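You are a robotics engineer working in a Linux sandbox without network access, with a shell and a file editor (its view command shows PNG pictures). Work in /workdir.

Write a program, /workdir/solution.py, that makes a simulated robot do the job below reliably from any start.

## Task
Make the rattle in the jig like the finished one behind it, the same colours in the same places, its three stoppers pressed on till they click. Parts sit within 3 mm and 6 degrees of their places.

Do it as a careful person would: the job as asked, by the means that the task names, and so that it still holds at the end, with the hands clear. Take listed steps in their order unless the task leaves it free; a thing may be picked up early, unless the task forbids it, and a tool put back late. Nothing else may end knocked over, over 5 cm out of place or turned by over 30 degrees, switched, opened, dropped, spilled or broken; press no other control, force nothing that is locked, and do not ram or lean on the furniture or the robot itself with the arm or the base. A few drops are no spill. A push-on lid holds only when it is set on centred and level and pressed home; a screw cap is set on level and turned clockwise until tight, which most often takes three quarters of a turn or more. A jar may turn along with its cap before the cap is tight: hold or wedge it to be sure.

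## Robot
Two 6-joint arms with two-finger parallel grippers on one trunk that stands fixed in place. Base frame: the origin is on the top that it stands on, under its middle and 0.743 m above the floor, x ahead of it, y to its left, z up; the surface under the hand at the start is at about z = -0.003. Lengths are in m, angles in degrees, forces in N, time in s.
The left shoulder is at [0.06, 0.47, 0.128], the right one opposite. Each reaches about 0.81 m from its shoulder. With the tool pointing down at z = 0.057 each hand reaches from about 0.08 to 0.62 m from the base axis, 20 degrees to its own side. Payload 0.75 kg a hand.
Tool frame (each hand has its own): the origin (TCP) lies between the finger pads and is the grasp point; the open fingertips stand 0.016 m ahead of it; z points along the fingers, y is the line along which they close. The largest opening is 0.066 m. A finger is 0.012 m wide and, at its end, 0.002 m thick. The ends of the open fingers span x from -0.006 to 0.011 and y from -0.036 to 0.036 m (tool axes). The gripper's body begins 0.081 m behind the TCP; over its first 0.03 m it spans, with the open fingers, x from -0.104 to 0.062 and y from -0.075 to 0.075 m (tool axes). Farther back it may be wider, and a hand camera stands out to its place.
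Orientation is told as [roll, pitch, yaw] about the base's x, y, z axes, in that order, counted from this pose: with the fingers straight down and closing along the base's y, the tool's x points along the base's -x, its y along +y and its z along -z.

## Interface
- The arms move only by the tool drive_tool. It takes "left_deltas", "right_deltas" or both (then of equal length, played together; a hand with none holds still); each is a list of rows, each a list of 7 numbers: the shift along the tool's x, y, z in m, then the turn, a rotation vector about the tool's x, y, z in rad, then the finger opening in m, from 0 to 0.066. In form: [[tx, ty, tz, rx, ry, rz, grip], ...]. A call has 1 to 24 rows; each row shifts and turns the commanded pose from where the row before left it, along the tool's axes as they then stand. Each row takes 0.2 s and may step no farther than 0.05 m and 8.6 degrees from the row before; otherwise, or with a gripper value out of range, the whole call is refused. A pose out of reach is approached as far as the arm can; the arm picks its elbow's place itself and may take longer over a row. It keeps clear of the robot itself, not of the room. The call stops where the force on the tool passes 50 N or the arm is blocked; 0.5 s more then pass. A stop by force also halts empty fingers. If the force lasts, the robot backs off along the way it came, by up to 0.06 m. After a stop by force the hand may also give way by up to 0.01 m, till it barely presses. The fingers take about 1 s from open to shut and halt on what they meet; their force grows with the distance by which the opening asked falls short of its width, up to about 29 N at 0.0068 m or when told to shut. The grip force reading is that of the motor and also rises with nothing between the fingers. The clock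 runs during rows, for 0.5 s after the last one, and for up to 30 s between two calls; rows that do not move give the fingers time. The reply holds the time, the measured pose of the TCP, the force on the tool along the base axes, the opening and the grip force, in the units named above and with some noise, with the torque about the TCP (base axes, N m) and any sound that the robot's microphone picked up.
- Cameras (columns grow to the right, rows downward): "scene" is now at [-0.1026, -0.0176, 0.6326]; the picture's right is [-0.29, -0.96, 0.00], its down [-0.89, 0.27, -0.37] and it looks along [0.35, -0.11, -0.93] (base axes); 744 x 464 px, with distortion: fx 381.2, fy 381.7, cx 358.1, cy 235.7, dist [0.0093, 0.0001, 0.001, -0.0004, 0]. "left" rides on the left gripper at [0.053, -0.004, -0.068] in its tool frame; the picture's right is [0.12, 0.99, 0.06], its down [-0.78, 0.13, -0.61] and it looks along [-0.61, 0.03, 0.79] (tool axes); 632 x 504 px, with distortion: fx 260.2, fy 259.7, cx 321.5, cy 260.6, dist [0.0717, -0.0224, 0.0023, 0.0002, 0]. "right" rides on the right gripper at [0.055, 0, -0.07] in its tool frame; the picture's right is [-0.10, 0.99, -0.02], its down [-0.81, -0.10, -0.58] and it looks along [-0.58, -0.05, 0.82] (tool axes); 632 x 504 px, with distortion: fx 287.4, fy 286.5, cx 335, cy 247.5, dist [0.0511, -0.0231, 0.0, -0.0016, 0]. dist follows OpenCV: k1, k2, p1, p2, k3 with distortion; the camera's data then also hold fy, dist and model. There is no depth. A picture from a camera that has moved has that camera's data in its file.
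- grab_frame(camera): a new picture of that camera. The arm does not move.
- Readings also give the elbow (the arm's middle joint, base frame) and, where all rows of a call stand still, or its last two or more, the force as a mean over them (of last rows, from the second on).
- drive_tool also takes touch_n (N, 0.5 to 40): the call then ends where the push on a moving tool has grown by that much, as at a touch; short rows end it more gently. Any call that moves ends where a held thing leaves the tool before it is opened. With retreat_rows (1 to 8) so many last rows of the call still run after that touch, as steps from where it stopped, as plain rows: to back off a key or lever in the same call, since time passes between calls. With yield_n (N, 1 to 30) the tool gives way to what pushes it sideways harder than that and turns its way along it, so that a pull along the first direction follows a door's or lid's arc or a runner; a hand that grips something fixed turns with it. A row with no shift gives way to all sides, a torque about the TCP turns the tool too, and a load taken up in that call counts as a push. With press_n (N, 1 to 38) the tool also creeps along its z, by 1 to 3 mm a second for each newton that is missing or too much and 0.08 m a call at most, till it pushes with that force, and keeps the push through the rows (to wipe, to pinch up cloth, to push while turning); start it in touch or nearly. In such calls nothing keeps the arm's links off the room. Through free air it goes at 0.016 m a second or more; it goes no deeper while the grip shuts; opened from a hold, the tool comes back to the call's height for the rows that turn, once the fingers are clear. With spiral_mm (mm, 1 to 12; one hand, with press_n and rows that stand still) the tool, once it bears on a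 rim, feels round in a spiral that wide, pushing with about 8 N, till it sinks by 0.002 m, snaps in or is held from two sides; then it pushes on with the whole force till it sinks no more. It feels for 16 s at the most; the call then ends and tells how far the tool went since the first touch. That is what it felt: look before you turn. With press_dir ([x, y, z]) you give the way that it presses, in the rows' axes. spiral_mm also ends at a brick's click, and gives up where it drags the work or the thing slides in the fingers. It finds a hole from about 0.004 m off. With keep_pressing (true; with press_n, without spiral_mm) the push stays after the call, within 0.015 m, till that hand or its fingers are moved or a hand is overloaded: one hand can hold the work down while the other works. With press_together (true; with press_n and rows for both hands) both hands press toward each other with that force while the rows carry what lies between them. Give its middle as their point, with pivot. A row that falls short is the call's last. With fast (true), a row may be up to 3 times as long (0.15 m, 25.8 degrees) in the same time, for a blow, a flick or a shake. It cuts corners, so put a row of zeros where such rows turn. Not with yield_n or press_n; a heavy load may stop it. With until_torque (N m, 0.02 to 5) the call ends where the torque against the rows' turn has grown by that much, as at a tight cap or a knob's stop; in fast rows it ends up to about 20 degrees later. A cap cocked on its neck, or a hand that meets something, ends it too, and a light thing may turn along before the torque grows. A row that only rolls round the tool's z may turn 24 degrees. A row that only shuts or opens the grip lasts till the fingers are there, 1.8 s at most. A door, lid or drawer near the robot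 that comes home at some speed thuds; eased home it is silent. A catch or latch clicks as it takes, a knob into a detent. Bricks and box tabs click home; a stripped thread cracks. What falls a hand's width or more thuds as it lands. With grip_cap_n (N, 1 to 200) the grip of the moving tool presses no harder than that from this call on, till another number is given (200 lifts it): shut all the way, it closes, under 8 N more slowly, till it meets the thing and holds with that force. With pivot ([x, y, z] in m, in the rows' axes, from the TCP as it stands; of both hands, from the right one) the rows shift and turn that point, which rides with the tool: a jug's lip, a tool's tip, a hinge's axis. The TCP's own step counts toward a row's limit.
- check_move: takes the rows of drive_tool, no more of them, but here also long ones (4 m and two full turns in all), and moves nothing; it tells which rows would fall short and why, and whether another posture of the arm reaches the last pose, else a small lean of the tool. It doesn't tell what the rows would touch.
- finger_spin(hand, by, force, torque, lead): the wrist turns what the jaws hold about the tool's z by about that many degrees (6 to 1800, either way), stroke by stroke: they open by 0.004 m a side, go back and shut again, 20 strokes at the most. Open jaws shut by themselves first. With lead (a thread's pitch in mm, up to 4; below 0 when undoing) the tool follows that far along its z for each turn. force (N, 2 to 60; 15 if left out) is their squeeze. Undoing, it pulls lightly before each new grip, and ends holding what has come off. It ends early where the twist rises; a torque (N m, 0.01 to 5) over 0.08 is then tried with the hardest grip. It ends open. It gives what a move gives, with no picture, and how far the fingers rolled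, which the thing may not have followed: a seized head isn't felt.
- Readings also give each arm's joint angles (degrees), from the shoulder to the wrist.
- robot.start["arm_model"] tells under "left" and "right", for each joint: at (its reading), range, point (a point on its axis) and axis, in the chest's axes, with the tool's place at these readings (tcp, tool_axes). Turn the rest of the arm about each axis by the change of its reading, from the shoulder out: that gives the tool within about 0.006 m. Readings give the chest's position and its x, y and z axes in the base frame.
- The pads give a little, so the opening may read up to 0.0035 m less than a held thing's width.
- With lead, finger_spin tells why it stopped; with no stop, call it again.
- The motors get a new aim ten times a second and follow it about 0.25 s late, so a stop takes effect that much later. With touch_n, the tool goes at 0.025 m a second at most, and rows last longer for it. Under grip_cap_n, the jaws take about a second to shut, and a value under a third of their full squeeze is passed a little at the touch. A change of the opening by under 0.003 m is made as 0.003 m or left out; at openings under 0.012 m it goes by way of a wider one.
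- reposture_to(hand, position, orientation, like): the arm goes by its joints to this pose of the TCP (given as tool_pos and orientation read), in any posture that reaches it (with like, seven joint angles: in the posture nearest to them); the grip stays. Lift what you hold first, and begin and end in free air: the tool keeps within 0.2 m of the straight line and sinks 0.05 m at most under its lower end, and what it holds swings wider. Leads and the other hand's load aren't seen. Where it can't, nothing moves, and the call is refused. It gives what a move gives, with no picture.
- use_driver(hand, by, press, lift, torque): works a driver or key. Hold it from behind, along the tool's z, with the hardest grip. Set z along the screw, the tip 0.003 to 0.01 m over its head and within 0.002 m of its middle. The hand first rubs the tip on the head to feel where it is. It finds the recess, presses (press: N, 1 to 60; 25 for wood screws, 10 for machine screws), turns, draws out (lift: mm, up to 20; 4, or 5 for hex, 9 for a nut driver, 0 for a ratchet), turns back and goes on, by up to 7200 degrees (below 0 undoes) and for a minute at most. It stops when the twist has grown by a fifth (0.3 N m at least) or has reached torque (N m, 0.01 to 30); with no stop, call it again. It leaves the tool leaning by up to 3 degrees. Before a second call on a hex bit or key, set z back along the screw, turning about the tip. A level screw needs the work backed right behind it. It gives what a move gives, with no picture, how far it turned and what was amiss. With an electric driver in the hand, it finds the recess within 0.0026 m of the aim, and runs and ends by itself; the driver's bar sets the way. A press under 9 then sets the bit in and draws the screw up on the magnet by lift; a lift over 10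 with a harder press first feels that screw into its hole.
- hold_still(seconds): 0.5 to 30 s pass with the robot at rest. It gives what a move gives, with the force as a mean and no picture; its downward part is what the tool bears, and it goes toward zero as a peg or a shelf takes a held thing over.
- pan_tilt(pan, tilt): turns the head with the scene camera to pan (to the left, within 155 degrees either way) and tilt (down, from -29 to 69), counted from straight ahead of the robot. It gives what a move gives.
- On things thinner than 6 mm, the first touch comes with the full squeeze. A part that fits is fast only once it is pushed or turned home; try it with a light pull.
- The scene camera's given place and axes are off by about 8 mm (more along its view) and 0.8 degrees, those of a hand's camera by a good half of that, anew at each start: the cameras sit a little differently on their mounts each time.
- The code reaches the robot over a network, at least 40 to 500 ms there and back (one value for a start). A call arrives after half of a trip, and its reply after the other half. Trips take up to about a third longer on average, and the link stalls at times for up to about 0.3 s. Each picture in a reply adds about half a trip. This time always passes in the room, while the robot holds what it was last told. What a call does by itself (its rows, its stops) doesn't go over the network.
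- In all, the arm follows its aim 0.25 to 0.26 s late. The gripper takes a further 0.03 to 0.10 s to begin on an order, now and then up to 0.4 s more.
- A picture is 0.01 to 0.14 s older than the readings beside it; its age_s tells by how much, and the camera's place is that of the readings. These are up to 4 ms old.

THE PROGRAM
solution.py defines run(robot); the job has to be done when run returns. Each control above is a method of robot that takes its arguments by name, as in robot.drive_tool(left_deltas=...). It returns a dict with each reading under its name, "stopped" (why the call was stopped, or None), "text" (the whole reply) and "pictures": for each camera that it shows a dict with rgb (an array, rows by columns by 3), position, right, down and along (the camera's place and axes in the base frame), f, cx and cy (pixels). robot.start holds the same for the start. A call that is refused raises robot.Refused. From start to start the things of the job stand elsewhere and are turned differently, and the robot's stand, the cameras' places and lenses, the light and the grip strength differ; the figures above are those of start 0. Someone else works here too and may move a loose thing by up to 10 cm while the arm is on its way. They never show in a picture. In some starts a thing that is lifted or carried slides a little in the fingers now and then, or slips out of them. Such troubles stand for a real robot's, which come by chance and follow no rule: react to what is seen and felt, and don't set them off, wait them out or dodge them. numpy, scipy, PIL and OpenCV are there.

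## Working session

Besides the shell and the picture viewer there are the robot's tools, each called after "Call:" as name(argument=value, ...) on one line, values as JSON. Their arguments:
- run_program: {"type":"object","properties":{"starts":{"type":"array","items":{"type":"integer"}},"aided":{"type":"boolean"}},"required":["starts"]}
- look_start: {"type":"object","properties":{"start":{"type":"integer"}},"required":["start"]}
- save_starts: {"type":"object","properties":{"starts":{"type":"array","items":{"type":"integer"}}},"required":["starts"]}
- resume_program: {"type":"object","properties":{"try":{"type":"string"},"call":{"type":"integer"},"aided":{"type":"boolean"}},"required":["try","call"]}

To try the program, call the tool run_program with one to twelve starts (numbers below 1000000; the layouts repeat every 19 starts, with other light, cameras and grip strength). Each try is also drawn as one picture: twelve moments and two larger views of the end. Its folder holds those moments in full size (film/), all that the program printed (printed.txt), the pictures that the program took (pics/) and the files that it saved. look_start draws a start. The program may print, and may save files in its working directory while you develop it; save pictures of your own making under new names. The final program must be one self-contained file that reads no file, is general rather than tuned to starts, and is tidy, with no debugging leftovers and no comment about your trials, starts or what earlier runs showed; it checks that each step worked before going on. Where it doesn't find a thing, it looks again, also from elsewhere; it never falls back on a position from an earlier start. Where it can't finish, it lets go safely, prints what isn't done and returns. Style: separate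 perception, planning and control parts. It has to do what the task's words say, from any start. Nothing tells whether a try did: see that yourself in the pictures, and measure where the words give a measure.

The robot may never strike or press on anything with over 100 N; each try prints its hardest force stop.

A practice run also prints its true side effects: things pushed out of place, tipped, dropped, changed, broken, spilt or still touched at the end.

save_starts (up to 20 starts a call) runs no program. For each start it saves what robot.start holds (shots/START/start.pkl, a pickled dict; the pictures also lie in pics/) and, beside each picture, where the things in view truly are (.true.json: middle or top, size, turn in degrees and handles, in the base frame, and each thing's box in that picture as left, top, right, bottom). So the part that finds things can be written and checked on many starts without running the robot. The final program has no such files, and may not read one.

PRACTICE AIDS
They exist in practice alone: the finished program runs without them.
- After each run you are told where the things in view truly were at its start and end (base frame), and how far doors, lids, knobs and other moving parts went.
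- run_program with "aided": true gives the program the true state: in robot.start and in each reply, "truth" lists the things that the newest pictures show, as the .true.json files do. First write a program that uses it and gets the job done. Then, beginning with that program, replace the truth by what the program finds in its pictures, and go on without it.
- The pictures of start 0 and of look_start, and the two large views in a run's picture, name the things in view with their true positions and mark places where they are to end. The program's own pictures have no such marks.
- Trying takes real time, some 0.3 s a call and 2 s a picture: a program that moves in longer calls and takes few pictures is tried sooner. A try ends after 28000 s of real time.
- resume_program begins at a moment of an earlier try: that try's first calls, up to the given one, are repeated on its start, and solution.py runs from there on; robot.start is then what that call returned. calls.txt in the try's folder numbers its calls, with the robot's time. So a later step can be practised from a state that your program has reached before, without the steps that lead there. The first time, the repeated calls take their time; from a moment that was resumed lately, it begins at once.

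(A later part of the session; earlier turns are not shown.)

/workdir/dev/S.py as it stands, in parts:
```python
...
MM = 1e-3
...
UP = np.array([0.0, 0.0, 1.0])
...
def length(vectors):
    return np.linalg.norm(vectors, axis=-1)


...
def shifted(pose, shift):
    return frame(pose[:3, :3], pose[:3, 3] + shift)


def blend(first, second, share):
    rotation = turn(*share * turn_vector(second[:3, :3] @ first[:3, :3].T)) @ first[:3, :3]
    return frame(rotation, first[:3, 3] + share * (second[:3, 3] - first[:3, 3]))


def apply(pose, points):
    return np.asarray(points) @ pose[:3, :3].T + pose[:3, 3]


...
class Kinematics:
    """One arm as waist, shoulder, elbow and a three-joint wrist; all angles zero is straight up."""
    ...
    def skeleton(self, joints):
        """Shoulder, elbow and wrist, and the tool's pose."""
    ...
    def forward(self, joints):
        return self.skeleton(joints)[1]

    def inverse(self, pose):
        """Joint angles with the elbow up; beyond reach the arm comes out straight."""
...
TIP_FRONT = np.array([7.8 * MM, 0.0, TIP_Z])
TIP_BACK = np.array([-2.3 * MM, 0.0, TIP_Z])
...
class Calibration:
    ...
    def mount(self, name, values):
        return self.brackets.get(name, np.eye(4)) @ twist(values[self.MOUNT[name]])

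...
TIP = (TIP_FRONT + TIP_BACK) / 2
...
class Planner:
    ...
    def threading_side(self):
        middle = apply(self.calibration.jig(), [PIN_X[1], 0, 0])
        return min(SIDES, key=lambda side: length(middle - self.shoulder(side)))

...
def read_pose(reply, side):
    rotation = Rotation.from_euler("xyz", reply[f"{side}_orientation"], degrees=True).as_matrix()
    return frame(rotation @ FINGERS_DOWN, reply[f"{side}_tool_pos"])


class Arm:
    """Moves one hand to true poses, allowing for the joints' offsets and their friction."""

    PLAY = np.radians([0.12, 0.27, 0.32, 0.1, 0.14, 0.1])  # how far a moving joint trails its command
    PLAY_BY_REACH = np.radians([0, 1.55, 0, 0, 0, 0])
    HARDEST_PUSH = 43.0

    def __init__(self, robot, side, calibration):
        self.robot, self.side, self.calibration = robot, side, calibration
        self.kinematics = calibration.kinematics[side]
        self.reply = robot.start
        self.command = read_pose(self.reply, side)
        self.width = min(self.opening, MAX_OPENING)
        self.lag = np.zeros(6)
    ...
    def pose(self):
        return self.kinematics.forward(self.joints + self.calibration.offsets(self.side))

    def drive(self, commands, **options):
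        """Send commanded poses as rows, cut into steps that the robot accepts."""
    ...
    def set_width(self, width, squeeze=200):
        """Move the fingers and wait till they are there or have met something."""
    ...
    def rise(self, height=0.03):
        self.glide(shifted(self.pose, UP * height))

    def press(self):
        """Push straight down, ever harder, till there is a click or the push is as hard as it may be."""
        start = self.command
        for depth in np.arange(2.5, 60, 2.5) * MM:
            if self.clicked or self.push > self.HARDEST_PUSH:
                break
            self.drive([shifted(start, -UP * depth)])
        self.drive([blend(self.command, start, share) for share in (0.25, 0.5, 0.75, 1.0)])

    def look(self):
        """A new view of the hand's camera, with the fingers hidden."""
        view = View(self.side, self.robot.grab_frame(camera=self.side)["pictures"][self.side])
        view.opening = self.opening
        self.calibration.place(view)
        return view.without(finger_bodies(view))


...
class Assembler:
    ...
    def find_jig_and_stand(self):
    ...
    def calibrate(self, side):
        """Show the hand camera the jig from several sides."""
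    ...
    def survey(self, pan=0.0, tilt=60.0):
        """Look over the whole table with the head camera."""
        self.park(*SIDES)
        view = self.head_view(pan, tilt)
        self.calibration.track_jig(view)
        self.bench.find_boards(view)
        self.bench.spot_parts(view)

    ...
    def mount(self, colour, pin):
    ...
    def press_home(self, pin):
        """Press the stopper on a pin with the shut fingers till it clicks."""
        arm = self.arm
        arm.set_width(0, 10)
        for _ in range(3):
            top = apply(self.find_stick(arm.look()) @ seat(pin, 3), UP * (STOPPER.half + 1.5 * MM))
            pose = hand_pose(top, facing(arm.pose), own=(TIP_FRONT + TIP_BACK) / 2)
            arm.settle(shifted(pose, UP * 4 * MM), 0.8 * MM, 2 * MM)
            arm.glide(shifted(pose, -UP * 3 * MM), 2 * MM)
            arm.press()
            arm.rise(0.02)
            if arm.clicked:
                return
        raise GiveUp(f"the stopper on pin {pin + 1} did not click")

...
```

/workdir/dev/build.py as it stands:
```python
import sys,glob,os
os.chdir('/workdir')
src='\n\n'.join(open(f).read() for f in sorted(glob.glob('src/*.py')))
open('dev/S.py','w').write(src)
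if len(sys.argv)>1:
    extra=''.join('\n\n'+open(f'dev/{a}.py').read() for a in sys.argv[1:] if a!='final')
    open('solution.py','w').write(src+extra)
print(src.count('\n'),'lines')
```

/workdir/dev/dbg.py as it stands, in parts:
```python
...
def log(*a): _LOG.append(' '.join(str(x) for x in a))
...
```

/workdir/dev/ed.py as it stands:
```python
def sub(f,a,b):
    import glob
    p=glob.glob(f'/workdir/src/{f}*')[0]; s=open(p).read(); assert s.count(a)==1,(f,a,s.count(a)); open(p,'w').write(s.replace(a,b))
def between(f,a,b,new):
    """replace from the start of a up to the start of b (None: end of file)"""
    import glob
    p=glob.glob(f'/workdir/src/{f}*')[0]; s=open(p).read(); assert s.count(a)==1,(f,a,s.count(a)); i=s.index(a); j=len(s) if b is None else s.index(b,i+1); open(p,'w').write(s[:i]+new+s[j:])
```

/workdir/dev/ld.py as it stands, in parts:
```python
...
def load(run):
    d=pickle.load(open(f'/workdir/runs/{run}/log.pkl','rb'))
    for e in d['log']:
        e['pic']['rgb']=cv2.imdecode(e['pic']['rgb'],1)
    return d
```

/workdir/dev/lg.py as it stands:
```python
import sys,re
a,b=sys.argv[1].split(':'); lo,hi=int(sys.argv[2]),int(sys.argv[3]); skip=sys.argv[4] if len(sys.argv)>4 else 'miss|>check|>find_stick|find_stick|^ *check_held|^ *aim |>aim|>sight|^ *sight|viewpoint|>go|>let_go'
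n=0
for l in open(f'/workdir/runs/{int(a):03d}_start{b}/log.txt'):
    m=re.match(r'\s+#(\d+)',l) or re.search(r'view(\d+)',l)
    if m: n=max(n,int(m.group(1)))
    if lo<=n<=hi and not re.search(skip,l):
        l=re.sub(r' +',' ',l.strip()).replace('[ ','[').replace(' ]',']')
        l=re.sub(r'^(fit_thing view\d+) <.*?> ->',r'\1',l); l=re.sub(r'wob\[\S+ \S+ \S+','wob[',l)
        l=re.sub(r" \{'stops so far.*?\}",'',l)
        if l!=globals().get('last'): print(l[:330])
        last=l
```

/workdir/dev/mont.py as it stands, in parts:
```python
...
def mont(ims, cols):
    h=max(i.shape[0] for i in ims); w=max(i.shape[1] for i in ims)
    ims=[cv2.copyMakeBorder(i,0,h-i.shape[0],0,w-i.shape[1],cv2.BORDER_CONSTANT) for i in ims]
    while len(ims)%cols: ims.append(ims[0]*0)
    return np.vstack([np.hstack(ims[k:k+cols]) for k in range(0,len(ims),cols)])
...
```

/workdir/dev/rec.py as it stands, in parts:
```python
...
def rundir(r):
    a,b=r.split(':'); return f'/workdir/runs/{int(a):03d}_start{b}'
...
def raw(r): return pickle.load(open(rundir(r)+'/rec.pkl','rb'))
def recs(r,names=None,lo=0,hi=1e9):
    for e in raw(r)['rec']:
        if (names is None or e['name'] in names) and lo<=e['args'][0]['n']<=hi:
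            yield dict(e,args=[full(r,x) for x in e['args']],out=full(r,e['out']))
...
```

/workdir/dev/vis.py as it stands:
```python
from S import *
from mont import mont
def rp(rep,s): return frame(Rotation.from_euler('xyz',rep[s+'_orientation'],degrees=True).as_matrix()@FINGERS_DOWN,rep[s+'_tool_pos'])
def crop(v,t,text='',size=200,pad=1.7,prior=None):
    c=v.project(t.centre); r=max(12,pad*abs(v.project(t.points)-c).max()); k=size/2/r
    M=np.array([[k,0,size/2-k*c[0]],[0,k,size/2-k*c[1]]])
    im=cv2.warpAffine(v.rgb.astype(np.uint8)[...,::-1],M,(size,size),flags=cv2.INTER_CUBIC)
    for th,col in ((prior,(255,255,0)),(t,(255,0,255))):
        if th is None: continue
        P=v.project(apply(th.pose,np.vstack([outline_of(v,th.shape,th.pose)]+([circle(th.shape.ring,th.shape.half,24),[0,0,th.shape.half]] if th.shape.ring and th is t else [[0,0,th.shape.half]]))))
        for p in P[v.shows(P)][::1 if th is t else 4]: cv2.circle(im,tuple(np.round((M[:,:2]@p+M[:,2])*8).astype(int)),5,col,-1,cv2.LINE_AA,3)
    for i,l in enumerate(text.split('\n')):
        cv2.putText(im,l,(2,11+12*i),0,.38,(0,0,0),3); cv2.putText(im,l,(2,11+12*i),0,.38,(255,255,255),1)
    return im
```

```bash
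cd /workdir && cat dev/exp3.py | head -30; python3 - <<'E'
import json
d=json.load(open('shots/14/pics/000_scene.true.json')) if __import__('os').path.exists('shots/14/pics/000_scene.true.json') else None
print(str(d)[:900])
E
cat > dev/exp4.py <<'E'
def _tr(rep, near):
    out = []
    for t in rep.get('truth') or []:
        m = np.array(t.get('middle', [9, 9, 9]))
        if ('stopper' in str(t.get('name', t.get('what'))) and length(m - near) < 0.03) or 'stick' in str(t.get('name', t.get('what'))): out.append({k: v for k, v in t.items() if k in ('middle', 'size')})
    return out
def _press(self):
    start = self.command
    def note():
        r = self.robot.grab_frame(camera=self.side); log('   TRUTH', _N[0], _tr(r, self.pose[:3, 3] - UP * 0.024), 'tip', apply(self.pose, TIP) * 1e3)
    note()
    for depth in np.arange(3, 60, 3) * MM:
        if self.clicked or self.push > 36: break
        self.drive([shifted(start, -UP * depth)]); note()
    self.drive([blend(self.command, start, share) for share in (0.25, 0.5, 0.75, 1.0)]); note()
    self.rise(0.01); note()
Arm.press = _press
def _assemble(self):
    self.find_jig_and_stand(); self.calibrate(self.planner.threading_side()); self.survey()
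    for pin in range(3):
        self.calibration.filled[pin] = 3
        self.mount('orange', pin)
        try: self.press_home(pin)
        except GiveUp: pass
Assembler.assemble = _assemble
E
python3 dev/build.py dbg exp4
```

```text
def _assemble(self):
    self.prepare(); self.survey()
    self.pick(self.find('red')); out = [f'pedestal {self.arm.opening*1e3:.1f}']; self.set_down()
    cal = self.calibration
    for k, (force, down, pitch, yaw, after) in enumerate([(200, 3, 0, 0, 200), (200, 12, 0, 0, 200), (200, 12, 0, 0, 4), (200, 12, 0, 12, 200), (200, 12, 0, -12, 200), (4, 0.5, 0, 0, 4),
            (200, 6, 25, 0, 200), (200, 6, -25, 0, 200), (200, 6, 10, 0, 200), (200, 6, -10, 0, 200), (200, 6, 25, 0, 6), (200, 6, -25, 0, 6)]):
      try:
        part = self.find('red'); arm = self.arm
        y = self.planner.bearing(arm.side, part.centre) + yaw * DEG
        pose = hand_pose(part.centre - UP * part.half, y, pitch * DEG, np.array([(2.7 + 3.5 * np.sign(pitch)) * MM, 0, TIP_Z]))
        self.go(shifted(pose, UP * .014), 2 * part.radius + .01); arm.settle(shifted(pose, UP * .007), 1.2 * MM, 1.5 * MM)
        near = self.sight(part, 8 * MM)
        pose = shifted(pose, near.centre - part.centre)
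        arm.glide(shifted(pose, -UP * down * MM), 3 * MM); a = apply(invert(arm.pose), near.centre) * 1e3; F = arm.reply[arm.side + '_ft_force'][2]; tilt = arm.pose[2, :2] * 57.3
        arm.set_width(0.02, force); w = arm.opening
        if after != force: arm.set_width(0.02, after)
        self.held = near.seen_in(invert(arm.pose)); self.held.pose[1, 3] = 0
        tag = f'{force} {down} p{pitch} y{yaw} {after} at{a} F{F} t{tilt} w {w*1e3:.1f}'
        try:
            arm.glide(shifted(arm.pose, UP * (0.012 + down * MM)), 3 * MM)
            self.check_held(); h1 = self.held.centre * 1e3; w1 = arm.opening
            arm.drive([arm.command] * 24); arm.drive([arm.command] * 24)
            self.check_held()
            out.append(f'{tag} {w1*1e3:.1f} {arm.opening*1e3:.1f} {h1} {self.held.centre*1e3} ax{self.held.axis[:2]*57.3}')
            arm.glide(shifted(pose, UP * 2 * MM))
        except Mishap as e:
            out.append(f'{tag} LOST #{_N[0]}')
        self.let_go()
      except Mishap as e: out.append(str(e)); self.recover('red')
      open('out.txt', 'w').write(f's {cal.scale:.3f}\n' + '\n'.join(out) + '\n')
{'time_s': 0.0, 'things': [{'name': 'red bottle top', 'centre': [0.344, 0.183, 0.023], 'size': [0.033, 0.031, 0.007], 'yaw': 79.0, 'tilt': 0, 'foot_top_z': [0.02, 0.027], 'box': [262, 185, 276, 197]}, {'name': 'white bead', 'centre': [0.297, -0.365, 0.018], 'size': [0.017, 0.017, 0.016], 'yaw': -53.0, 'tilt': 0, 'foot_top_z': [0.01, 0.027], 'box': [488, 187, 498, 196]}, {'name': 'yellow bottle top', 'centre': [0.345, 0.31, 0.023], 'size': [0.033, 0.031, 0.007], 'yaw': 98.0, 'tilt': 0, 'foot_top_z': [0.02, 0.027], 'box': [208, 188, 222, 201]}, {'name': 'green bottle top', 'centre': [0.276, 0.185, 0.023], 'size': [0.033, 0.031, 0.007], 'yaw': 76.0, 'tilt': 0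, 'foot_top_z': [0.02, 0.027], 'box': [260, 209, 274, 221]}, {'name': 'black bead', 'centre': [0.354, -0.471, 0.006], 'size': [0.017, 0.017, 0.016], 'yaw': 63.0, 'tilt': 0, 'foot_top_z': [-0.002, 0.014], 'box': [522, 171, 531, 176]}, {'
1615 lines
```

```bash
cd /workdir && python3 - <<'E'
s=open('dev/exp4.py').read()
a=s.index('def _tr'); b=s.index('def _press')
s=s[:a]+'''def _tr(rep, near):
    out = []
    for t in rep.get('truth') or []:
        m = np.array(t.get('centre', [9, 9, 9]))
        if ('stopper' in t['name'] and length(m - near) < 0.04) or 'stick' in t['name']: out.append(f"{t['name'][-5:]} {np.round(m*1e3).astype(int)} {np.round(np.array(t['foot_top_z'])*1e3).astype(int)} tilt{t['tilt']} yaw{t['yaw']:.0f}")
    return ' '.join(out)
'''+s[b:]
open('dev/exp4.py','w').write(s)
E
python3 dev/build.py dbg exp4
```

```text
1615 lines
```

Call:
run_program(starts=[14,1], aided=true)

```text
start 14: the program ran to its end; ended at 523 s after 295 calls; force stops 0; side effects: none; picture: runs/016_start14/film.png
truly, at the start (base frame, m): red bottle top middle [0.344, 0.183, 0.023], turned 79.0 degrees; white bead middle [0.297, -0.365, 0.018], turned -53.0 degrees; yellow bottle top middle [0.345, 0.31, 0.023], turned 98.0 degrees; green bottle top middle [0.276, 0.185, 0.023], turned 76.0 degrees; black bead middle [0.354, -0.471, 0.006], turned 63.0 degrees; red bottle top middle [0.278, 0.249, 0.023], turned -86.0 degrees; yellow bottle top middle [0.278, 0.313, 0.023], turned -101.0 degrees; blue bead middle [0.402, -0.347, 0.006], turned 8.0 degrees; green bottle top middle [0.342, 0.248, 0.023], turned -68.0 degrees; stopper middle [0.259, -0.255, 0.006], turned -21.0 degrees; stopper middle [0.265, -0.336, 0.018], turned 34.0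 degrees; stopper middle [0.293, -0.434, 0.018], turned -53.0 degrees; finished rattle middle [0.516, -0.059, 0.107], turned -86.0 degrees; bottle top board middle [0.31, 0.248, 0.011], turned -91.0 degrees; rattle stick middle [0.286, -0.074, 0.036], turned -86.0 degrees; bead board middle [0.247, -0.366, 0.007], turned -76.0 degrees
truly, at the end (base frame, m): red bottle top middle [0.344, 0.183, 0.023], turned 79.0 degrees; white bead middle [0.297, -0.365, 0.018], turned -53.0 degrees; yellow bottle top middle [0.345, 0.31, 0.023], turned 98.0 degrees; green bottle top middle [0.276, 0.185, 0.023], turned 76.0 degrees; black bead middle [0.354, -0.471, 0.006], turned 63.0 degrees; red bottle top middle [0.278, 0.249, 0.023], turned -86.0 degrees; yellow bottle top middle [0.278, 0.313, 0.023], turned -101.0 degrees; blue bead middle [0.402, -0.347, 0.006], turned 8.0 degrees; green bottle top middle [0.342, 0.248, 0.023], turned -68.0 degrees; stopper middle [0.259, -0.255, 0.006], turned -21.0 degrees; stopper middle [0.289, -0.12, 0.062], turned 5.0 degrees; stopper middle [0.285, -0.053, 0.062], turned -121.0 degrees; bead board middle [0.247, -0.366, 0.007], turned -76.0 degrees; bottle top board middle [0.31, 0.248, 0.011], turned -91.0 degrees; rattle stick middle [0.286, -0.074, 0.036], turned -86.0 degrees
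{colour} {SHAPES[colour].name} was found")
<run_path>.GiveUp: no orange stopper was found

calls 295 cpu 65 filled [4, 4, 3] 213sight 295find

start 1: the program ran to its end; ended at 350 s after 292 calls; force stops 0; side effects: none; picture: runs/016_start1/film.png
truly, at the start (base frame, m): red bottle top middle [0.156, 0.203, 0.019], turned 99.0 degrees; white bead middle [0.22, -0.282, 0.003], turned -26.0 degrees; yellow bottle top middle [0.224, 0.255, 0.019], turned -94.0 degrees; green bottle top middle [0.212, 0.134, 0.019], turned 96.0 degrees; black bead middle [0.286, -0.151, 0.003], turned -165.0 degrees; red bottle top middle [0.149, 0.141, 0.019], turned -99.0 degrees; yellow bottle top middle [0.16, 0.262, 0.019], turned 83.0 degrees; blue bead middle [0.385, -0.374, 0.003], turned 17.0 degrees; green bottle top middle [0.219, 0.197, 0.019], turned 89.0 degrees; stopper middle [0.328, -0.301, 0.014], turned 105.0 degrees; stopper middle [0.373, -0.452, 0.003], turned 50.0 degrees; stopper middle [0.214, -0.551, 0.003], turned -74.0 degrees; finished rattle middle [0.439, -0.118, 0.104], turned -94.0 degrees; rattle stick middle [0.209, -0.104, 0.031], turned -94.0 degrees; bottle top board middle [0.187, 0.199, 0.007], turned -96.0 degrees; bead board middle [0.311, -0.358, 0.004], turned -84.0 degrees
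truly, at the end (base frame, m): red bottle top middle [0.156, 0.203, 0.019], turned 99.0 degrees; white bead middle [0.22, -0.282, 0.003], turned -26.0 degrees; yellow bottle top middle [0.224, 0.255, 0.019], turned -94.0 degrees; green bottle top middle [0.212, 0.134, 0.019], turned 96.0 degrees; black bead middle [0.286, -0.151, 0.003], turned -165.0 degrees; red bottle top middle [0.149, 0.141, 0.019], turned -99.0 degrees; yellow bottle top middle [0.16, 0.262, 0.019], turned 83.0 degrees; green bottle top middle [0.219, 0.197, 0.019], turned 89.0 degrees; stopper middle [0.211, -0.085, 0.057], turned -92.0 degrees; stopper middle [0.207, -0.147, 0.056], turned 125.0 degrees; stopper middle [0.203, -0.21, 0.056], turned -59.0 degrees; rattle stick middle [0.21, -0.104, 0.031], turned -94.0 degrees; bead board middle [0.311, -0.358, 0.004], turned -84.0 degrees; finished rattle middle [0.439, -0.118, 0.104], turned -94.0 degrees; bottle top board middle [0.187, 0.199, 0.007], turned -96.0 degrees
calls 292 cpu 27 filled [4, 4, 4] 127press_home 133sight 144sight 155sight 243sight
```

```bash
cd /workdir && for s in 1 14; do python3 - $s <<'E'
import sys,re
last=''
for l in open(f'/workdir/runs/016_start{sys.argv[1]}/log.txt'):
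    if '>press_home' in l: print(l.strip())
    m=re.match(r'\s+#(\d+) t\d+ . n(\d+) \[(.*?)\] \[(.*?)\] F \[(.*?)\](.*)',l)
    if m:
        f=[round(float(x)) for x in m.group(5).split(', ')]; o=m.group(4).split(', '); last=f'F{f[2]} r{o[0]}'+(' SNAP' if 'heard' in l else '')
        if 'heard' in l: print('snap',m.group(1))
    if 'TRUTH' in l:
        t=re.sub(r' +',' ',l.strip()[6:]); t=re.sub(r'yaw\S+|opper|\[ ','',t); t=re.sub(r'stick .*? (tilt\S+)',r'st\1',t)
        key=t.split(' ',1)[1].split('tip')[0]
        if key!=globals().get('k0') or 'SNAP' in last: print(t,last)
        k0=key
E
done
```

```text
>press_home  0
54  [211 -84 57] [49 65] tilt1  sttilt0  tip [202. -82.4 65.2] F8 r0.7
56  [211 -83 57] [48 65] tilt7  sttilt0  tip [202. -81.5 65.1] F16 r0.9
58  [211 -83 57] [48 66] tilt11  sttilt0  tip [202. -80.6 65. ] F19 r1.3
70  [211 -84 57] [49 65] tilt1  sttilt0  tip [201.7 -82.9 65.5] F5 r1.1
72  [211 -84 57] [49 65] tilt0  sttilt0  tip [201. -83.3 72. ] F-8 r0.5
83  [211 -84 57] [49 65] tilt1  sttilt0  tip [203.3 -82.9 65.3] F14 r0.7
85  [211 -83 57] [48 65] tilt6  sttilt0  tip [203.2 -82.1 65.1] F20 r1.0
87  [211 -83 57] [48 66] tilt11  sttilt0  tip [203.6 -81.1 64.8] F22 r1.3
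93  [211 -83 57] [48 66] tilt10  sttilt0  tip [203.5 -81. 64.7] F33 r2.0
97  [211 -85 57] [49 65] tilt1  sttilt0  tip [203.2 -84.2 65. ] F3 r1.1
99  [211 -86 57] [49 65] tilt0  sttilt0  tip [203.1 -85.2 72.6] F-7 r0.6
110  [211 -85 57] [49 65] tilt2  sttilt0  tip [202.3 -81.9 65. ] F12 r0.5
112  [211 -85 57] [48 66] tilt8  sttilt0  tip [202.2 -80.9 64.7] F16 r0.8
114  [211 -85 57] [48 66] tilt11  sttilt0  tip [202.2 -80.3 64.5] F20 r1.0
118  [211 -84 57] [48 66] tilt11  sttilt0  tip [202.2 -80.2 64.5] F29 r1.6
124  [211 -86 57] [49 65] tilt1  sttilt0  tip [202. -82.6 64.9] F5 r0.9
126  [211 -86 57] [49 65] tilt0  sttilt0  tip [201.6 -83.7 71.3] F-8 r0.0
>press_home  1
199  207 -148 57] [49 65] tilt1  sttilt0  tip 201.4 -147.5 65.8] F12 r0.9
203  207 -147 56] [48 65] tilt6  sttilt0  tip 201.6 -146.7 65.3] F24 r1.5
205  207 -147 56] [46 65] tilt9  sttilt0  tip 201.8 -145.9 64.7] F35 r1.7
211  207 -148 56] [47 64] tilt4  sttilt0  tip 201.1 -147.6 64.5] F5 r1.5
213  206 -148 56] [47 64] tilt4  sttilt0  tip 200.3 -149.5 71.7] F-8 r0.6
snap 220
221  206 -148 56] [48 64] tilt1  sttilt0  tip 202.2 -145.1 64.5] F17 r0.8 SNAP
223  207 -148 56] [48 64] tilt1  sttilt0  tip 202.2 -145. 64.6] F13 r0.8
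225  206 -148 56] [48 64] tilt0  sttilt0  tip 202. -147. 71.6] F-8 r0.2
>press_home  2
281  204 -209 57] [49 65] tilt0  sttilt0  tip 199.3 -210.2 65.7] F16 r0.8
285  204 -209 57] [49 65] tilt2  sttilt0  tip 199.2 -209.6 65.4] F28 r1.2
snap 286
287  203 -209 56] [48 64] tilt1  sttilt0  tip 199. -209.8 64.5] F34 r1.2 SNAP
289  203 -209 56] [48 64] tilt0  sttilt0  tip 198.9 -210.4 64.6] F7 r1.1
291  203 -210 56] [48 64] tilt0  sttilt0  tip 198.8 -211.4 71.1] F-9 r0.3
>press_home  0
54  [285 -53 64] [55 72] tilt1  sttilt0  tip [286.1 -51.2 70.6] F13 r0.2
56  [286 -52 63] [55 72] tilt1  sttilt0  tip [286.4 -50.4 70.6] F16 r0.4
60  [286 -52 63] [54 72] tilt4  sttilt0  tip [286.3 -50. 70.3] F20 r1.0
62  [286 -52 62] [52 72] tilt9  sttilt0  tip [286. -48.7 69.5] F20 r1.2
snap 73
74  [285 -54 62] [54 71] tilt0  sttilt0  tip [284.8 -52.3 69.9] F1 r0.5 SNAP
>press_home  1
108  290 -119 63] [55 72] tilt1  sttilt0  tip 290.2 -116.5 71.1] F11 r0.7
112  290 -118 63] [54 73] tilt10  sttilt0  tip 290.5 -114.7 70.7] F16 r1.1
124  289 -120 64] [55 72] tilt1  sttilt0  tip 290.1 -117. 71.1] F4 r0.8
126  289 -120 64] [55 72] tilt0  sttilt0  tip 289.5 -117.9 78.3] F-6 r0.3
132  289 -119 63] [55 72] tilt0  sttilt0  tip 290.5 -118.9 71. ] F12 r-0.2
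136  289 -119 63] [55 72] tilt1  sttilt0  tip 290.5 -118.6 71. ] F16 r0.5
138  290 -119 63] [55 72] tilt2  sttilt0  tip 290.7 -118. 70.8] F19 r0.7
snap 139
140  290 -119 62] [54 71] tilt2  sttilt0  tip 290.6 -117.6 70. ] F19 r0.9 SNAP
142  289 -120 62] [54 71] tilt0  sttilt0  tip 289.5 -120.6 70.3] F-1 r0.2
```

```bash
cd /workdir/dev && cat > t15.py <<'E'
from rec import *
import re
np.set_printoptions(precision=2,suppress=True)
for r in ('15:14','15:1','15:6'):
    st=raw(r)['start']; kin=Kinematics(st['arm_model']['right'],st['chest position'])
    rows=[]; lines=open(rundir(r)+'/log.txt').read().split('\n'); on=False
    for i,l in enumerate(lines):
        if '>press_home' in l: on=True
        if '>mount' in l: on=False
        m=re.match(r'\s+#(\d+) t\d+ . n(\d+) \[(.*?)\] \[(.*?)\] F \[(.*?)\](.*)',l)
        if not(on and m): continue
        if m.group(2)=='1' and 'miss' not in lines[i+1]:
            pose=read_pose({'r_orientation':eval(m.group(4)),'r_tool_pos':np.array(m.group(3).split(),float)/1e3},'r')
            rows.append((pose,eval(m.group(5))[2]))
        elif rows:
            if len(rows)>8:
                dq=np.array([kin.inverse(shifted(rows[0][0],-UP*(0.006+0.0025*k)))-kin.inverse(p) for k,(p,f) in enumerate(rows)])
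                F=np.array([f for p,f in rows]); sl=np.polyfit(F[3:],dq[3:],1)[0]
                sk,_=kin.skeleton(kin.inverse(rows[4][0])); lever=length((rows[4][0][:3,3]-sk)[:,:2])
                mv=np.polyfit(F[3:],np.array([kin.inverse(p) for p,f in rows])[3:],1)[0]
                print(r,'dq/40N deg',sl*40*57.3,'moved',mv*40*57.3,'K',lever[:2]/sl[1:3],lever)
            rows=[]
E
python3 t15.py
```

```text
15:14 dq/40N deg [-0.08  3.52  1.23  0.02 -2.38 -0.2 ] moved [ 0.08 -1.13  1.95  0.04 -3.19  0.03] K [310.32 537.28] [0.48 0.29 0.01]
15:14 dq/40N deg [-0.05  3.56  1.19 -0.18 -2.41 -0.17] moved [ 0.05 -1.2   1.98  0.24 -3.11 -0.01] K [305.69 559.51] [0.47 0.29 0.01]
15:14 dq/40N deg [ 0.01  3.26  0.74 -0.08 -2.04  0.46] moved [-0.01 -1.05  1.67  0.15 -2.59 -0.62] K [296.72 868.84] [0.42 0.28 0.01]
15:14 dq/40N deg [ 0.07  3.3   0.53 -0.09 -1.86 -0.1 ] moved [-0.07 -1.15  1.83  0.15 -2.66 -0.05] K [ 291.59 1194.53] [0.42 0.28 0.01]
15:14 dq/40N deg [-0.02  3.37  0.96 -0.07 -2.33  0.35] moved [ 0.02 -1.    1.53  0.15 -2.55 -0.53] K [284.56 661.56] [0.42 0.28 0.01]
15:1 dq/40N deg [ 0.17  3.63  0.07 -0.21 -1.43  0.49] moved [-0.17 -1.33  2.15  0.23 -3.08 -0.54] K [ 264.59 9866.91] [0.42 0.28 0.01]
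15:1 dq/40N deg [ 0.1   3.16  0.27 -0.19 -1.56  0.03] moved [-0.1  -1.07  1.78  0.22 -2.58 -0.08] K [ 301.98 2382.22] [0.42 0.28 0.01]
15:1 dq/40N deg [-0.05  3.14  0.2   0.04 -1.45 -0.07] moved [ 0.05 -1.09  1.76 -0.03 -2.55  0.03] K [ 304.12 3236.6 ] [0.42 0.28 0.01]
15:6 dq/40N deg [-0.03  4.06  0.52  0.02 -2.11 -0.11] moved [ 0.03 -1.82  3.22  0.   -3.87  0.01] K [ 285.1 1295.8] [0.51 0.29 0.  ]
15:6 dq/40N deg [-0.04  3.57  1.03 -0.02 -2.02  0.18] moved [ 0.04 -1.11  1.81  0.06 -3.29 -0.29] K [285.74 621.97] [0.45 0.28 0.  ]
```

```bash
cd /workdir && cat dev/ed.py && python3 - <<'E'
import sys; sys.path.insert(0,'dev')
from ed import *
between('50','    def press(self):','    def look(self):','''    def press(self):
        """Push straight down, ever harder, till there is a click or the push is as hard as it may be.

        Each joint is wound up by the torque that the push asks of it, so that the fingertips do not drag.
        """
        start, joints = self.kinematics.inverse(self.command), self.kinematics.inverse(self.pose)
        levers = np.array([(apply(self.pose, TIP) - apply(self.kinematics.forward(joints + step), TIP))[2] / 1e-5
                           for step in 1e-5 * np.eye(6)])
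        for force in np.arange(4, 64, 4):
            if self.clicked or self.push > self.HARDEST_PUSH:
                break
            self.drive([self.kinematics.forward(start + force * levers / self.STIFFNESS)])
        self.drive([blend(self.command, self.kinematics.forward(start), share) for share in (0.25, 0.5, 0.75, 1.0)])

''')
sub('50','''    HARDEST_PUSH''','''    STIFFNESS = np.array([100, 290, 250, 80, 50, 10])  # N m per radian
    HARDEST_PUSH''')
sub('60','arm.set_width(0, 10)','arm.set_width(4.5 * MM)')
sub('60','own=(TIP_FRONT + TIP_BACK) / 2','own=TIP')
E
cat > dev/exp4.py <<'E'
def _tr(rep, near):
    out = []
    for t in rep.get('truth') or []:
        m = np.array(t.get('centre', [9, 9, 9]))
        if ('stopper' in t['name'] and length(m - near) < 0.04): out.append(f"{np.round(m*1e3).astype(int)} {np.round(np.array(t['foot_top_z'])*1e3).astype(int)} tilt{t['tilt']}")
    return ' '.join(out)
_ad = Arm.drive; _K = []
def _drive(s, *a, **k):
    _ad(s, *a, **k)
    _K.append((s.side, s.command.copy(), read_pose(s.reply, s.side), s.reply[s.side + '_ft_force'], s.reply[s.side + '_ft_torque'], 'press_home' in _DEPTH))
    if 'press_home' in _DEPTH and s.push > 7: log('   TRUTH', _N[0], _tr(s.reply, s.pose[:3, 3] - UP * 0.024), 'tip', apply(s.pose, TIP) * 1e3, s.pose[:2, 2] * 57.3, 'F', s.push, s.clicked)
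Arm.drive = _drive
def _assemble(self):
  try:
    self.find_jig_and_stand(); self.calibrate(self.planner.threading_side()); self.survey()
    for pin in range(3):
        self.calibration.filled[pin] = 3
        self.mount('orange', pin)
        try: self.press_home(pin)
        except GiveUp: pass
  finally: pickle.dump(_K, open('k.pkl', 'wb'))
Assembler.assemble = _assemble
E
python3 dev/build.py dbg exp4; python3 dev/lg.py 16:14 143 230 | cut -c1-200 | grep -v '^#' | head -70
```

```text
def sub(f,a,b):
    import glob
    p=glob.glob(f'/workdir/src/{f}*')[0]; s=open(p).read(); assert s.count(a)==1,(f,a,s.count(a)); open(p,'w').write(s.replace(a,b))
def between(f,a,b,new):
    """replace from the start of a up to the start of b (None: end of file)"""
    import glob
    p=glob.glob(f'/workdir/src/{f}*')[0]; s=open(p).read(); assert s.count(a)==1,(f,a,s.count(a)); i=s.index(a); j=len(s) if b is None else s.index(b,i+1); open(p,'w').write(s[:i]+new+s[j:])
1621 lines
TRUTH 144 opper [289 -120 62] [54 71] tilt0 yaw5 stick [286 -74 36] [8 63] tilt0 yaw-86 tip [288.7 -120.7 79.]
>mount orange 2
>find orange
>inspect [283.5 -224.5 18.2] orange
go -> [280.6 -180.6 86.6]y33t[0. 0.] 0.0s
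go -> [334.5 -228.2 86.6]y48t[0. 0.] 0.0s
fit_thing view147 <wood [251.6 -365.9 -3.7] ax[-0. 0. 57.3] q0.89> 31/35 sw0.03 0.0s
locate_part view147 blue [395.5 -334.5 11.3] -> <blue [400.5 -338.8 11.2] ax[0.1 0.2 57.3] q1.00> 52/52 sw-0.33 0.0s
fit_thing view149 <blue [405.5 -343.2 7.1] ax[-0.1 -0.2 57.3] q0.92> 59/64 sw0.11 0.0s
locate_part view149 orange [263.5 -256.5 11.3] -> <orange [259.5 -252.2 -0.8] ax[3. -0.1 57.2] q0.61> 37/60 sw-0.44 0.1s
fit_thing view147 <orange [261.9 -253. 7.3] ax[2.1 1.2 57.2] q0.62> 40/64 sw-0.56 0.0s
inspect -> <orange [261.9 -253. 7.3] ax[2.1 1.2 57.2] q2.62> 2.3s
>inspect [261.9 -253. 7.3] orange
go -> [254.3 -202.8 75.7]y47t[0. 0.] 0.0s
go -> [312.8 -257.3 75.7]y47t[0. 0.] 0.0s
fit_thing view151 <wood [251.6 -365.8 -3.7] ax[-0. 0. 57.3] q0.95> 41/43 sw-0.00 0.0s
locate_part view153 white [307.9 -363. 11.3] -> <white [302.3 -363.9 15.1] ax[0.2 0.2 57.3] q0.73> 21/23 sw0.81 0.1s
fit_thing view151 <white [302.3 -363.9 15.1] ax[0.2 0.2 57.3] q0.00> 0/1 sw0.80 0.0s
locate_part view153 blue [397.9 -339. 11.3] -> <blue [402.9 -342.3 9.5] ax[-0. 0.1 57.3] q0.95> 61/64 sw-0.24 0.0s
fit_thing view151 <blue [405.6 -343. 6.5] ax[-0. 0. 57.3] q0.00> 0/1 sw0.00 0.0s
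>inspect [352. 158. 13.2] orange
go -> [262.8 -470.1 239.5]y0t[0. 0.] 0.0s
go -> [393.6 166.1 85.8]y-47t[6. -5.3] 0.0s
go -> [335.5 100. 77.8]y-62t[0. 0.] 0.0s
fit_thing view156 <wood [307.9 250.4 -0.9] ax[0. -0. 57.3] q0.98> 49/50 sw-0.42 0.0s
locate_part view156 red [346. 182. 11.3] -> <red [345. 184.5 17.8] ax[1.4 -0.5 57.3] q0.98> 126/128 sw0.41 0.0s
fit_thing view158 <red [343.2 188. 18.8] ax[1.2 -0.2 57.3] q1.00> 96/96 sw0.31 0.0s
>survey 0 60
go -> [262.8 469.9 239.5]y0t[0. 0.] 0.0s
>head_view 0 60
head_view -> view161 0.0s
learn_from_jig view161 -> [287.4 -72.8 -2.7]y-85t[-0. 0.] 204/260 wob[ -0.5 0.3 -0.3 -0.3 0.3 -0.] tab-2.6 s1.028 0.1s
fit_thing view161 <wood [311.5 246.6 -2.6] ax[0. 0. 57.3] q0.89> 134/150 sw-1.02 0.0s
fit_thing view161 <wood [248.6 -376.9 -2.6] ax[-0. -0. 57.3] q0.94> 141/150 sw-0.40 0.0s
find_boards view161 -> True 0.5s
>inspect [258. -262. 11.4] orange
go -> [250.9 -211.7 79.8]y46t[0. 0.] 0.0s
go -> [308.9 -266.8 79.8]y46t[0. 0.] 0.0s
fit_thing view163 <wood [251.9 -368.6 -2.7] ax[-0. 0. 57.3] q0.96> 45/47 sw-0.03 0.0s
locate_part view165 white [304. -370. 11.4] -> <white [300.7 -361.6 20.1] ax[-0. 0.3 57.3] q1.00> 44/44 sw1.04 0.0s
fit_thing view163 <white [300.7 -361.6 20.1] ax[-0. 0.3 57.3] q0.00> 0/1 sw0.80 0.0s
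locate_part view163 blue [394. -338. 11.4] -> <blue [397.9 -339.1 12.] ax[-0. 0.3 57.3] q1.00> 31/31 sw-0.24 0.0s
fit_thing view165 <blue [404.5 -342.7 7.3] ax[-0.1 -0.4 57.3] q0.97> 62/64 sw0.13 0.0s
>inspect [352. 160. 11.4] orange
go -> [262.8 -470.1 239.5]y0t[0. 0.] 0.0s
go -> [393.5 168.2 83.9]y-47t[6. -5.3] 0.0s
go -> [335.7 102. 75.9]y-62t[0. 0.] 0.0s
fit_thing view168 <wood [308.5 249.8 -2.7] ax[0. -0. 57.3] q0.98> 50/51 sw-0.40 0.0s
locate_part view168 red [346. 182. 11.4] -> <red [345.3 184.3 17.8] ax[1.6 -0.4 57.3] q0.98> 126/128 sw0.52 0.0s
fit_thing view170 <red [343.5 187.9 18.9] ax[1.4 -0.2 57.3] q1.00> 96/96 sw0.26 0.0s
>inspect [258. 168. 11.4] orange
go -> [306.9 160.6 75.9]y-57t[0. 0.] 0.0s
go -> [240. 116.7 75.9]y-57t[0. 0.] 0.0s
fit_thing view172 <wood [308.8 253. -6.4] ax[0. -0. 57.3] q0.99> 73/74 sw-0.73 0.0s
locate_part view172 red [350. 188. 11.4] -> <red [346.1 189. 16.7] ax[0.8 -0.8 57.3] q1.00> 128/128 sw0.36 0.0s
fit_thing view174 <red [345.1 192.7 18.3] ax[1.2 -0.6 57.3] q1.00> 128/128 sw0.29 0.0s
locate_part view172 green [278. 188. 11.4] -> <green [277.1 188.4 17.8] ax[1.7 -1.2 57.3] q0.93> 119/128 sw-0.12 0.0s
fit_thing view174 <green [277. 192.2 19.] ax[1.5 -0.8 57.3] q1.00> 128/128 sw0.28 0.0s
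locate_part view172 green [348. 258. 11.4] -> <green [341.9 255. 18.2] ax[1.4 -0.5 57.3] q0.98> 125/128 sw0.22 0.0s
fit_thing view174 <green [342. 256.1 19.1] ax[1.6 -0.2 57.3] q0.33> 10/10 sw-0.42 0.0s
>inspect [282. 32. 11.4] orange
go -> [262.8 469.9 239.5]y0t[0. 0.] 0.0s
go -> [254.6 66.6 87.6]y66t[2.7 7.5] 0.0s
go -> [326.4 34.9 87.6]y66t[3.7 7.] 0.0s
locate_part view177 black [274. 178. 11.4] -> <black [289.2 197.5 2.] ax[0. 0. 57.3] q0.56> 38/64 sw-1.98 0.1s
fit_thing view179 <black [289.2 197.5 2.] ax[0. 0. 57.3] q0.00> 0/1 sw0.00 0.0s
locate_part view179 black [342. 176. 11.4] -> <black [352.1 190.6 6.9] ax[-0.1 0.2 57.3] q0.64> 41/64 sw-1.98 0.1s
fit_thing view177 <black [350.6 182.8 11.] ax[-0.1 0.3 57.3] q0.44> 28/64 sw-1.68 0.0s
locate_part view179 black [354. 146. 11.4] -> <black [361.7 165.5 -3.1] ax[56.3 10.5 -0.4] q0.72> 26/64 sw-2.53 0.1s
fit_thing view177 <black [361.8 165.7 -5.2] ax[56.4 10.2 -0.5] q0.34> 22/64 sw-1.15 0.0s
```

Call:
run_program(starts=[14,1], aided=true)

```text
start 14: the program ran to its end; ended at 258 s after 162 calls; force stops 0; side effects: none; picture: runs/017_start14/film.png
truly, at the start (base frame, m): red bottle top middle [0.344, 0.183, 0.023], turned 79.0 degrees; white bead middle [0.297, -0.365, 0.018], turned -53.0 degrees; yellow bottle top middle [0.345, 0.31, 0.023], turned 98.0 degrees; green bottle top middle [0.276, 0.185, 0.023], turned 76.0 degrees; black bead middle [0.354, -0.471, 0.006], turned 63.0 degrees; red bottle top middle [0.278, 0.249, 0.023], turned -86.0 degrees; yellow bottle top middle [0.278, 0.313, 0.023], turned -101.0 degrees; blue bead middle [0.402, -0.347, 0.006], turned 8.0 degrees; green bottle top middle [0.342, 0.248, 0.023], turned -68.0 degrees; stopper middle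 [0.259, -0.255, 0.006], turned -21.0 degrees; stopper middle [0.265, -0.336, 0.018], turned 34.0 degrees; stopper middle [0.293, -0.434, 0.018], turned -53.0 degrees; finished rattle middle [0.516, -0.059, 0.107], turned -86.0 degrees; bottle top board middle [0.31, 0.248, 0.011], turned -91.0 degrees; rattle stick middle [0.286, -0.074, 0.036], turned -86.0 degrees; bead board middle [0.247, -0.366, 0.007], turned -76.0 degrees
truly, at the end (base frame, m): red bottle top middle [0.344, 0.183, 0.023], turned 79.0 degrees; white bead middle [0.297, -0.365, 0.018], turned -53.0 degrees; yellow bottle top middle [0.345, 0.31, 0.023], turned 98.0 degrees; green bottle top middle [0.276, 0.185, 0.023], turned 76.0 degrees; black bead middle [0.354, -0.471, 0.006], turned 63.0 degrees; red bottle top middle [0.278, 0.249, 0.023], turned -86.0 degrees; yellow bottle top middle [0.278, 0.313, 0.023], turned -101.0 degrees; blue bead middle [0.402, -0.347, 0.006], turned 8.0 degrees; green bottle top middle [0.342, 0.248, 0.023], turned -68.0 degrees; stopper middle [0.294, -0.186, 0.062], turned -114.0 degrees; stopper middle [0.29, -0.119, 0.062], turned 4.0 degrees; stopper middle [0.286, -0.053, 0.062], turned -113.0 degrees; rattle stick middle [0.287, -0.073, 0.036], turned -86.0 degrees; bead board middle [0.247, -0.366, 0.007], turned -76.0 degrees; finished rattle middle [0.516, -0.059, 0.107], turned -86.0 degrees; bottle top board middle [0.31, 0.248, 0.011], turned -91.0 degrees
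calls 162 cpu 26 filled [4, 4, 4]

start 1: the program ran to its end; ended at 246 s after 189 calls; force stops 0; side effects: the hand isn't clear of rattle stop2; picture: runs/017_start1/film.png
truly, at the start (base frame, m): red bottle top middle [0.156, 0.203, 0.019], turned 99.0 degrees; white bead middle [0.22, -0.282, 0.003], turned -26.0 degrees; yellow bottle top middle [0.224, 0.255, 0.019], turned -94.0 degrees; green bottle top middle [0.212, 0.134, 0.019], turned 96.0 degrees; black bead middle [0.286, -0.151, 0.003], turned -165.0 degrees; red bottle top middle [0.149, 0.141, 0.019], turned -99.0 degrees; yellow bottle top middle [0.16, 0.262, 0.019], turned 83.0 degrees; blue bead middle [0.385, -0.374, 0.003], turned 17.0 degrees; green bottle top middle [0.219, 0.197, 0.019], turned 89.0 degrees; stopper middle [0.328, -0.301, 0.014], turned 105.0 degrees; stopper middle [0.373, -0.452, 0.003], turned 50.0 degrees; stopper middle [0.214, -0.551, 0.003], turned -74.0 degrees; finished rattle middle [0.439, -0.118, 0.104], turned -94.0 degrees; rattle stick middle [0.209, -0.104, 0.031], turned -94.0 degrees; bottle top board middle [0.187, 0.199, 0.007], turned -96.0 degrees; bead board middle [0.311, -0.358, 0.004], turned -84.0 degrees
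truly, at the end (base frame, m): red bottle top middle [0.156, 0.203, 0.019], turned 99.0 degrees; white bead middle [0.22, -0.282, 0.003], turned -26.0 degrees; yellow bottle top middle [0.224, 0.255, 0.019], turned -94.0 degrees; green bottle top middle [0.212, 0.134, 0.019], turned 96.0 degrees; black bead middle [0.286, -0.151, 0.003], turned -165.0 degrees; red bottle top middle [0.149, 0.141, 0.019], turned -99.0 degrees; yellow bottle top middle [0.16, 0.262, 0.019], turned 83.0 degrees; blue bead middle [0.385, -0.374, 0.003], turned 17.0 degrees; green bottle top middle [0.219, 0.197, 0.019], turned 89.0 degrees; stopper middle [0.21, -0.084, 0.056], turned 77.0 degrees; stopper middle [0.207, -0.147, 0.056], turned 126.0 degrees; stopper middle [0.203, -0.21, 0.056], turned -55.0 degrees; rattle stick middle [0.209, -0.103, 0.031], turned -93.0 degrees; bead board middle [0.312, -0.358, 0.004], turned -84.0 degrees; finished rattle middle [0.439, -0.118, 0.104], turned -94.0 degrees; bottle top board middle [0.187, 0.199, 0.007], turned -96.0 degrees
calls 189 cpu 19 filled [4, 4, 4] 137sight
```

```bash
cd /workdir && sed -n 42,128p src/34_parts.py; cd dev; cat > t16.py <<'E'
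from rec import *
ims=[]
for r,lo,hi in (('16:14',147,147),('16:14',200,214),('15:1',450,470),('15:10',535,556),('16:1',128,146)):
  for e in recs(r,('fit_thing',),lo,hi):
    v=e['args'][0]; t=e['out']
    if t.colour!='orange' or (t.score>0.85): continue
    ims.append(crop(v,t,f"{r}#{v.n} {e['ctx'][-1]} q{t.score:.2f}\n{e['q']}",prior=e['args'][1]))
cv2.imwrite('v.png',mont(ims[:24],min(6,len(ims))))
E
python3 t16.py
```

```text
def loop_in_picture(view, pose, loop):
    """The pixels of a closed loop given in a thing's frame, and its outward normals."""
    pixels = view.project(apply(pose, loop))
    normals = unit((np.roll(pixels, 1, 0) - np.roll(pixels, -1, 0))[:, ::-1] * [-1, 1])
    return pixels, normals * np.sign(((pixels - pixels.mean(0)) * normals).sum())


def outline_of(view, shape, pose):
    return silhouette(shape.points, apply(invert(pose), view.pose[:3, 3]), 64 if shape.radius < 0.02 else 150)


def outline_contrast(view, thing, colour, offsets=np.zeros((1, 1, 2))):
    """How much more like the colour it is just inside a thing's outline, for each shift of it."""
    pixels, normals = loop_in_picture(view, thing.pose, outline_of(view, thing.shape, thing.pose))
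    level = likeness_picture(view, colour)
    inside, outside = (view.sample(pixels + offsets + way * normals, level) for way in (-3, 3))
    shown = view.shows(pixels + offsets)
    return (np.clip(inside - outside, -0.5, 0.5) * shown).sum(1) / np.maximum(shown.sum(1), 0.6 * len(pixels))


def fit_thing(view, thing, turns, shifts, search):
    """Fit a thing to a view: the thing in its new pose, scored by the share of its outline that is met.

    turns and shifts tell by how much it may have moved, about and along the base's axes; search is
    how far away it is looked for. Blur and glare swell an outline, so that is fitted as well.
    """
    shape = thing.shape

    def posed(values):
        return frame(turn(*values[:3]) @ thing.pose[:3, :3], thing.centre + values[3:6])

    def edges(pixels, normals, reach):
        return find_edges(view, pixels, normals, reach, lambda colours: likeness(thing.colour, colours), 0.4)

    def measure(values, reach):
        loops = [(outline_of(view, shape, posed(values)), edges, 0.5 if shape.ring else 1.0, 1)]
        if shape.ring and unit(apply(invert(posed(values)), view.pose[:3, 3]))[2] > 0.35:
            loops.append((circle(shape.ring, shape.half, 64), functools.partial(find_ridges, view), 1.5, 0))
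        tried, matches = 0, []
        for points, finder, weight, swelling in loops:
            pixels, normals = loop_in_picture(view, posed(values), points)
            found, strength = finder(pixels + swelling * values[6] * normals, normals, reach)
            used = view.shows(pixels) & (strength > 0.07)
            tried += view.shows(pixels).sum()
            matches.append((points[used], found[used], weight * normals[used], np.full(used.sum(), weight * swelling)))
        points, found, normals, swelling = (np.concatenate(column) for column in zip(*matches))
        return tried, lambda v: ((view.project(apply(posed(v), points)) - found) * normals).sum(1) + swelling * v[6]

    if apply(invert(view.pose), thing.centre)[2] < 0.03:
        return Thing(thing.colour, thing.pose)
    span = search * view.focal[0] / length(thing.centre - view.pose[:3, 3])
    offsets = plane_grid(span, span, 2)[..., :2].reshape(-1, 1, 2)
    scores = outline_contrast(view, thing, thing.colour, offsets) * (1 - 0.15 * length(offsets[:, 0]) / (span + 2))
    outline = outline_of(view, shape, thing.pose)
    expected = view.project(apply(thing.pose, outline))
    target, weights = expected + offsets[scores.argmax()], view.shows(expected)[:, None] / 3
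    start = np.r_[np.zeros(6), 0.8 * (thing.colour == "white")]
    covariance = np.diag(np.r_[turns * np.ones(3), shifts * np.ones(3), 0.7] ** 2)
    covariance[3:6, 3:6] += thing.spread
    rough, _ = solve(lambda v: ((view.project(apply(posed(v), outline)) - target) * weights).ravel(),
                     start, start, covariance, 100.0)
    fit = fit_outline(measure, rough, start, covariance, (7, 5, 3, 3))
    return Thing(thing.colour, posed(fit.values), fit.matched / max(fit.tried, 30), fit.covariance[3:6, 3:6])


def confirmed(view, part):
    """Whether a fitted part has the outline and the colour that it should have."""
    if part.score < 0.55:
        return False
    rivals = [colour for colour in PART_COLOURS if (SHAPES[colour] is CAP) == (part.shape is CAP)]
    contrasts = {colour: outline_contrast(view, part, colour)[0] for colour in rivals}
    return contrasts[part.colour] > max(0.1, 0.7 * max(contrasts.values()))


def locate_part(view, colour, point, scale):
    """The part that stands or lies near a point, or None."""
    def fitted(rotation, turns):
        return fit_thing(view, Thing(colour, frame(rotation * scale, point)), np.radians(turns), 10 * MM, 7 * MM)

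    best = fitted(np.eye(3), 1.5)
    if best.score < 0.9:
        tilt, turns = (18, 6) if SHAPES[colour] is CAP else (90, [1.5, 1.5, 25])
        others = [fitted(turn(z=angle * DEG) @ turn(y=tilt * DEG), turns) for angle in range(0, 360, 40)]
        other = max(others + [fitted(turn(y=np.pi), 1.5)] * (SHAPES[colour] is not BEAD), key=lambda part: part.score)
        best = other if other.score > max(best.score + 0.08, 0.7) else best
    return best if confirmed(view, best) else None
```

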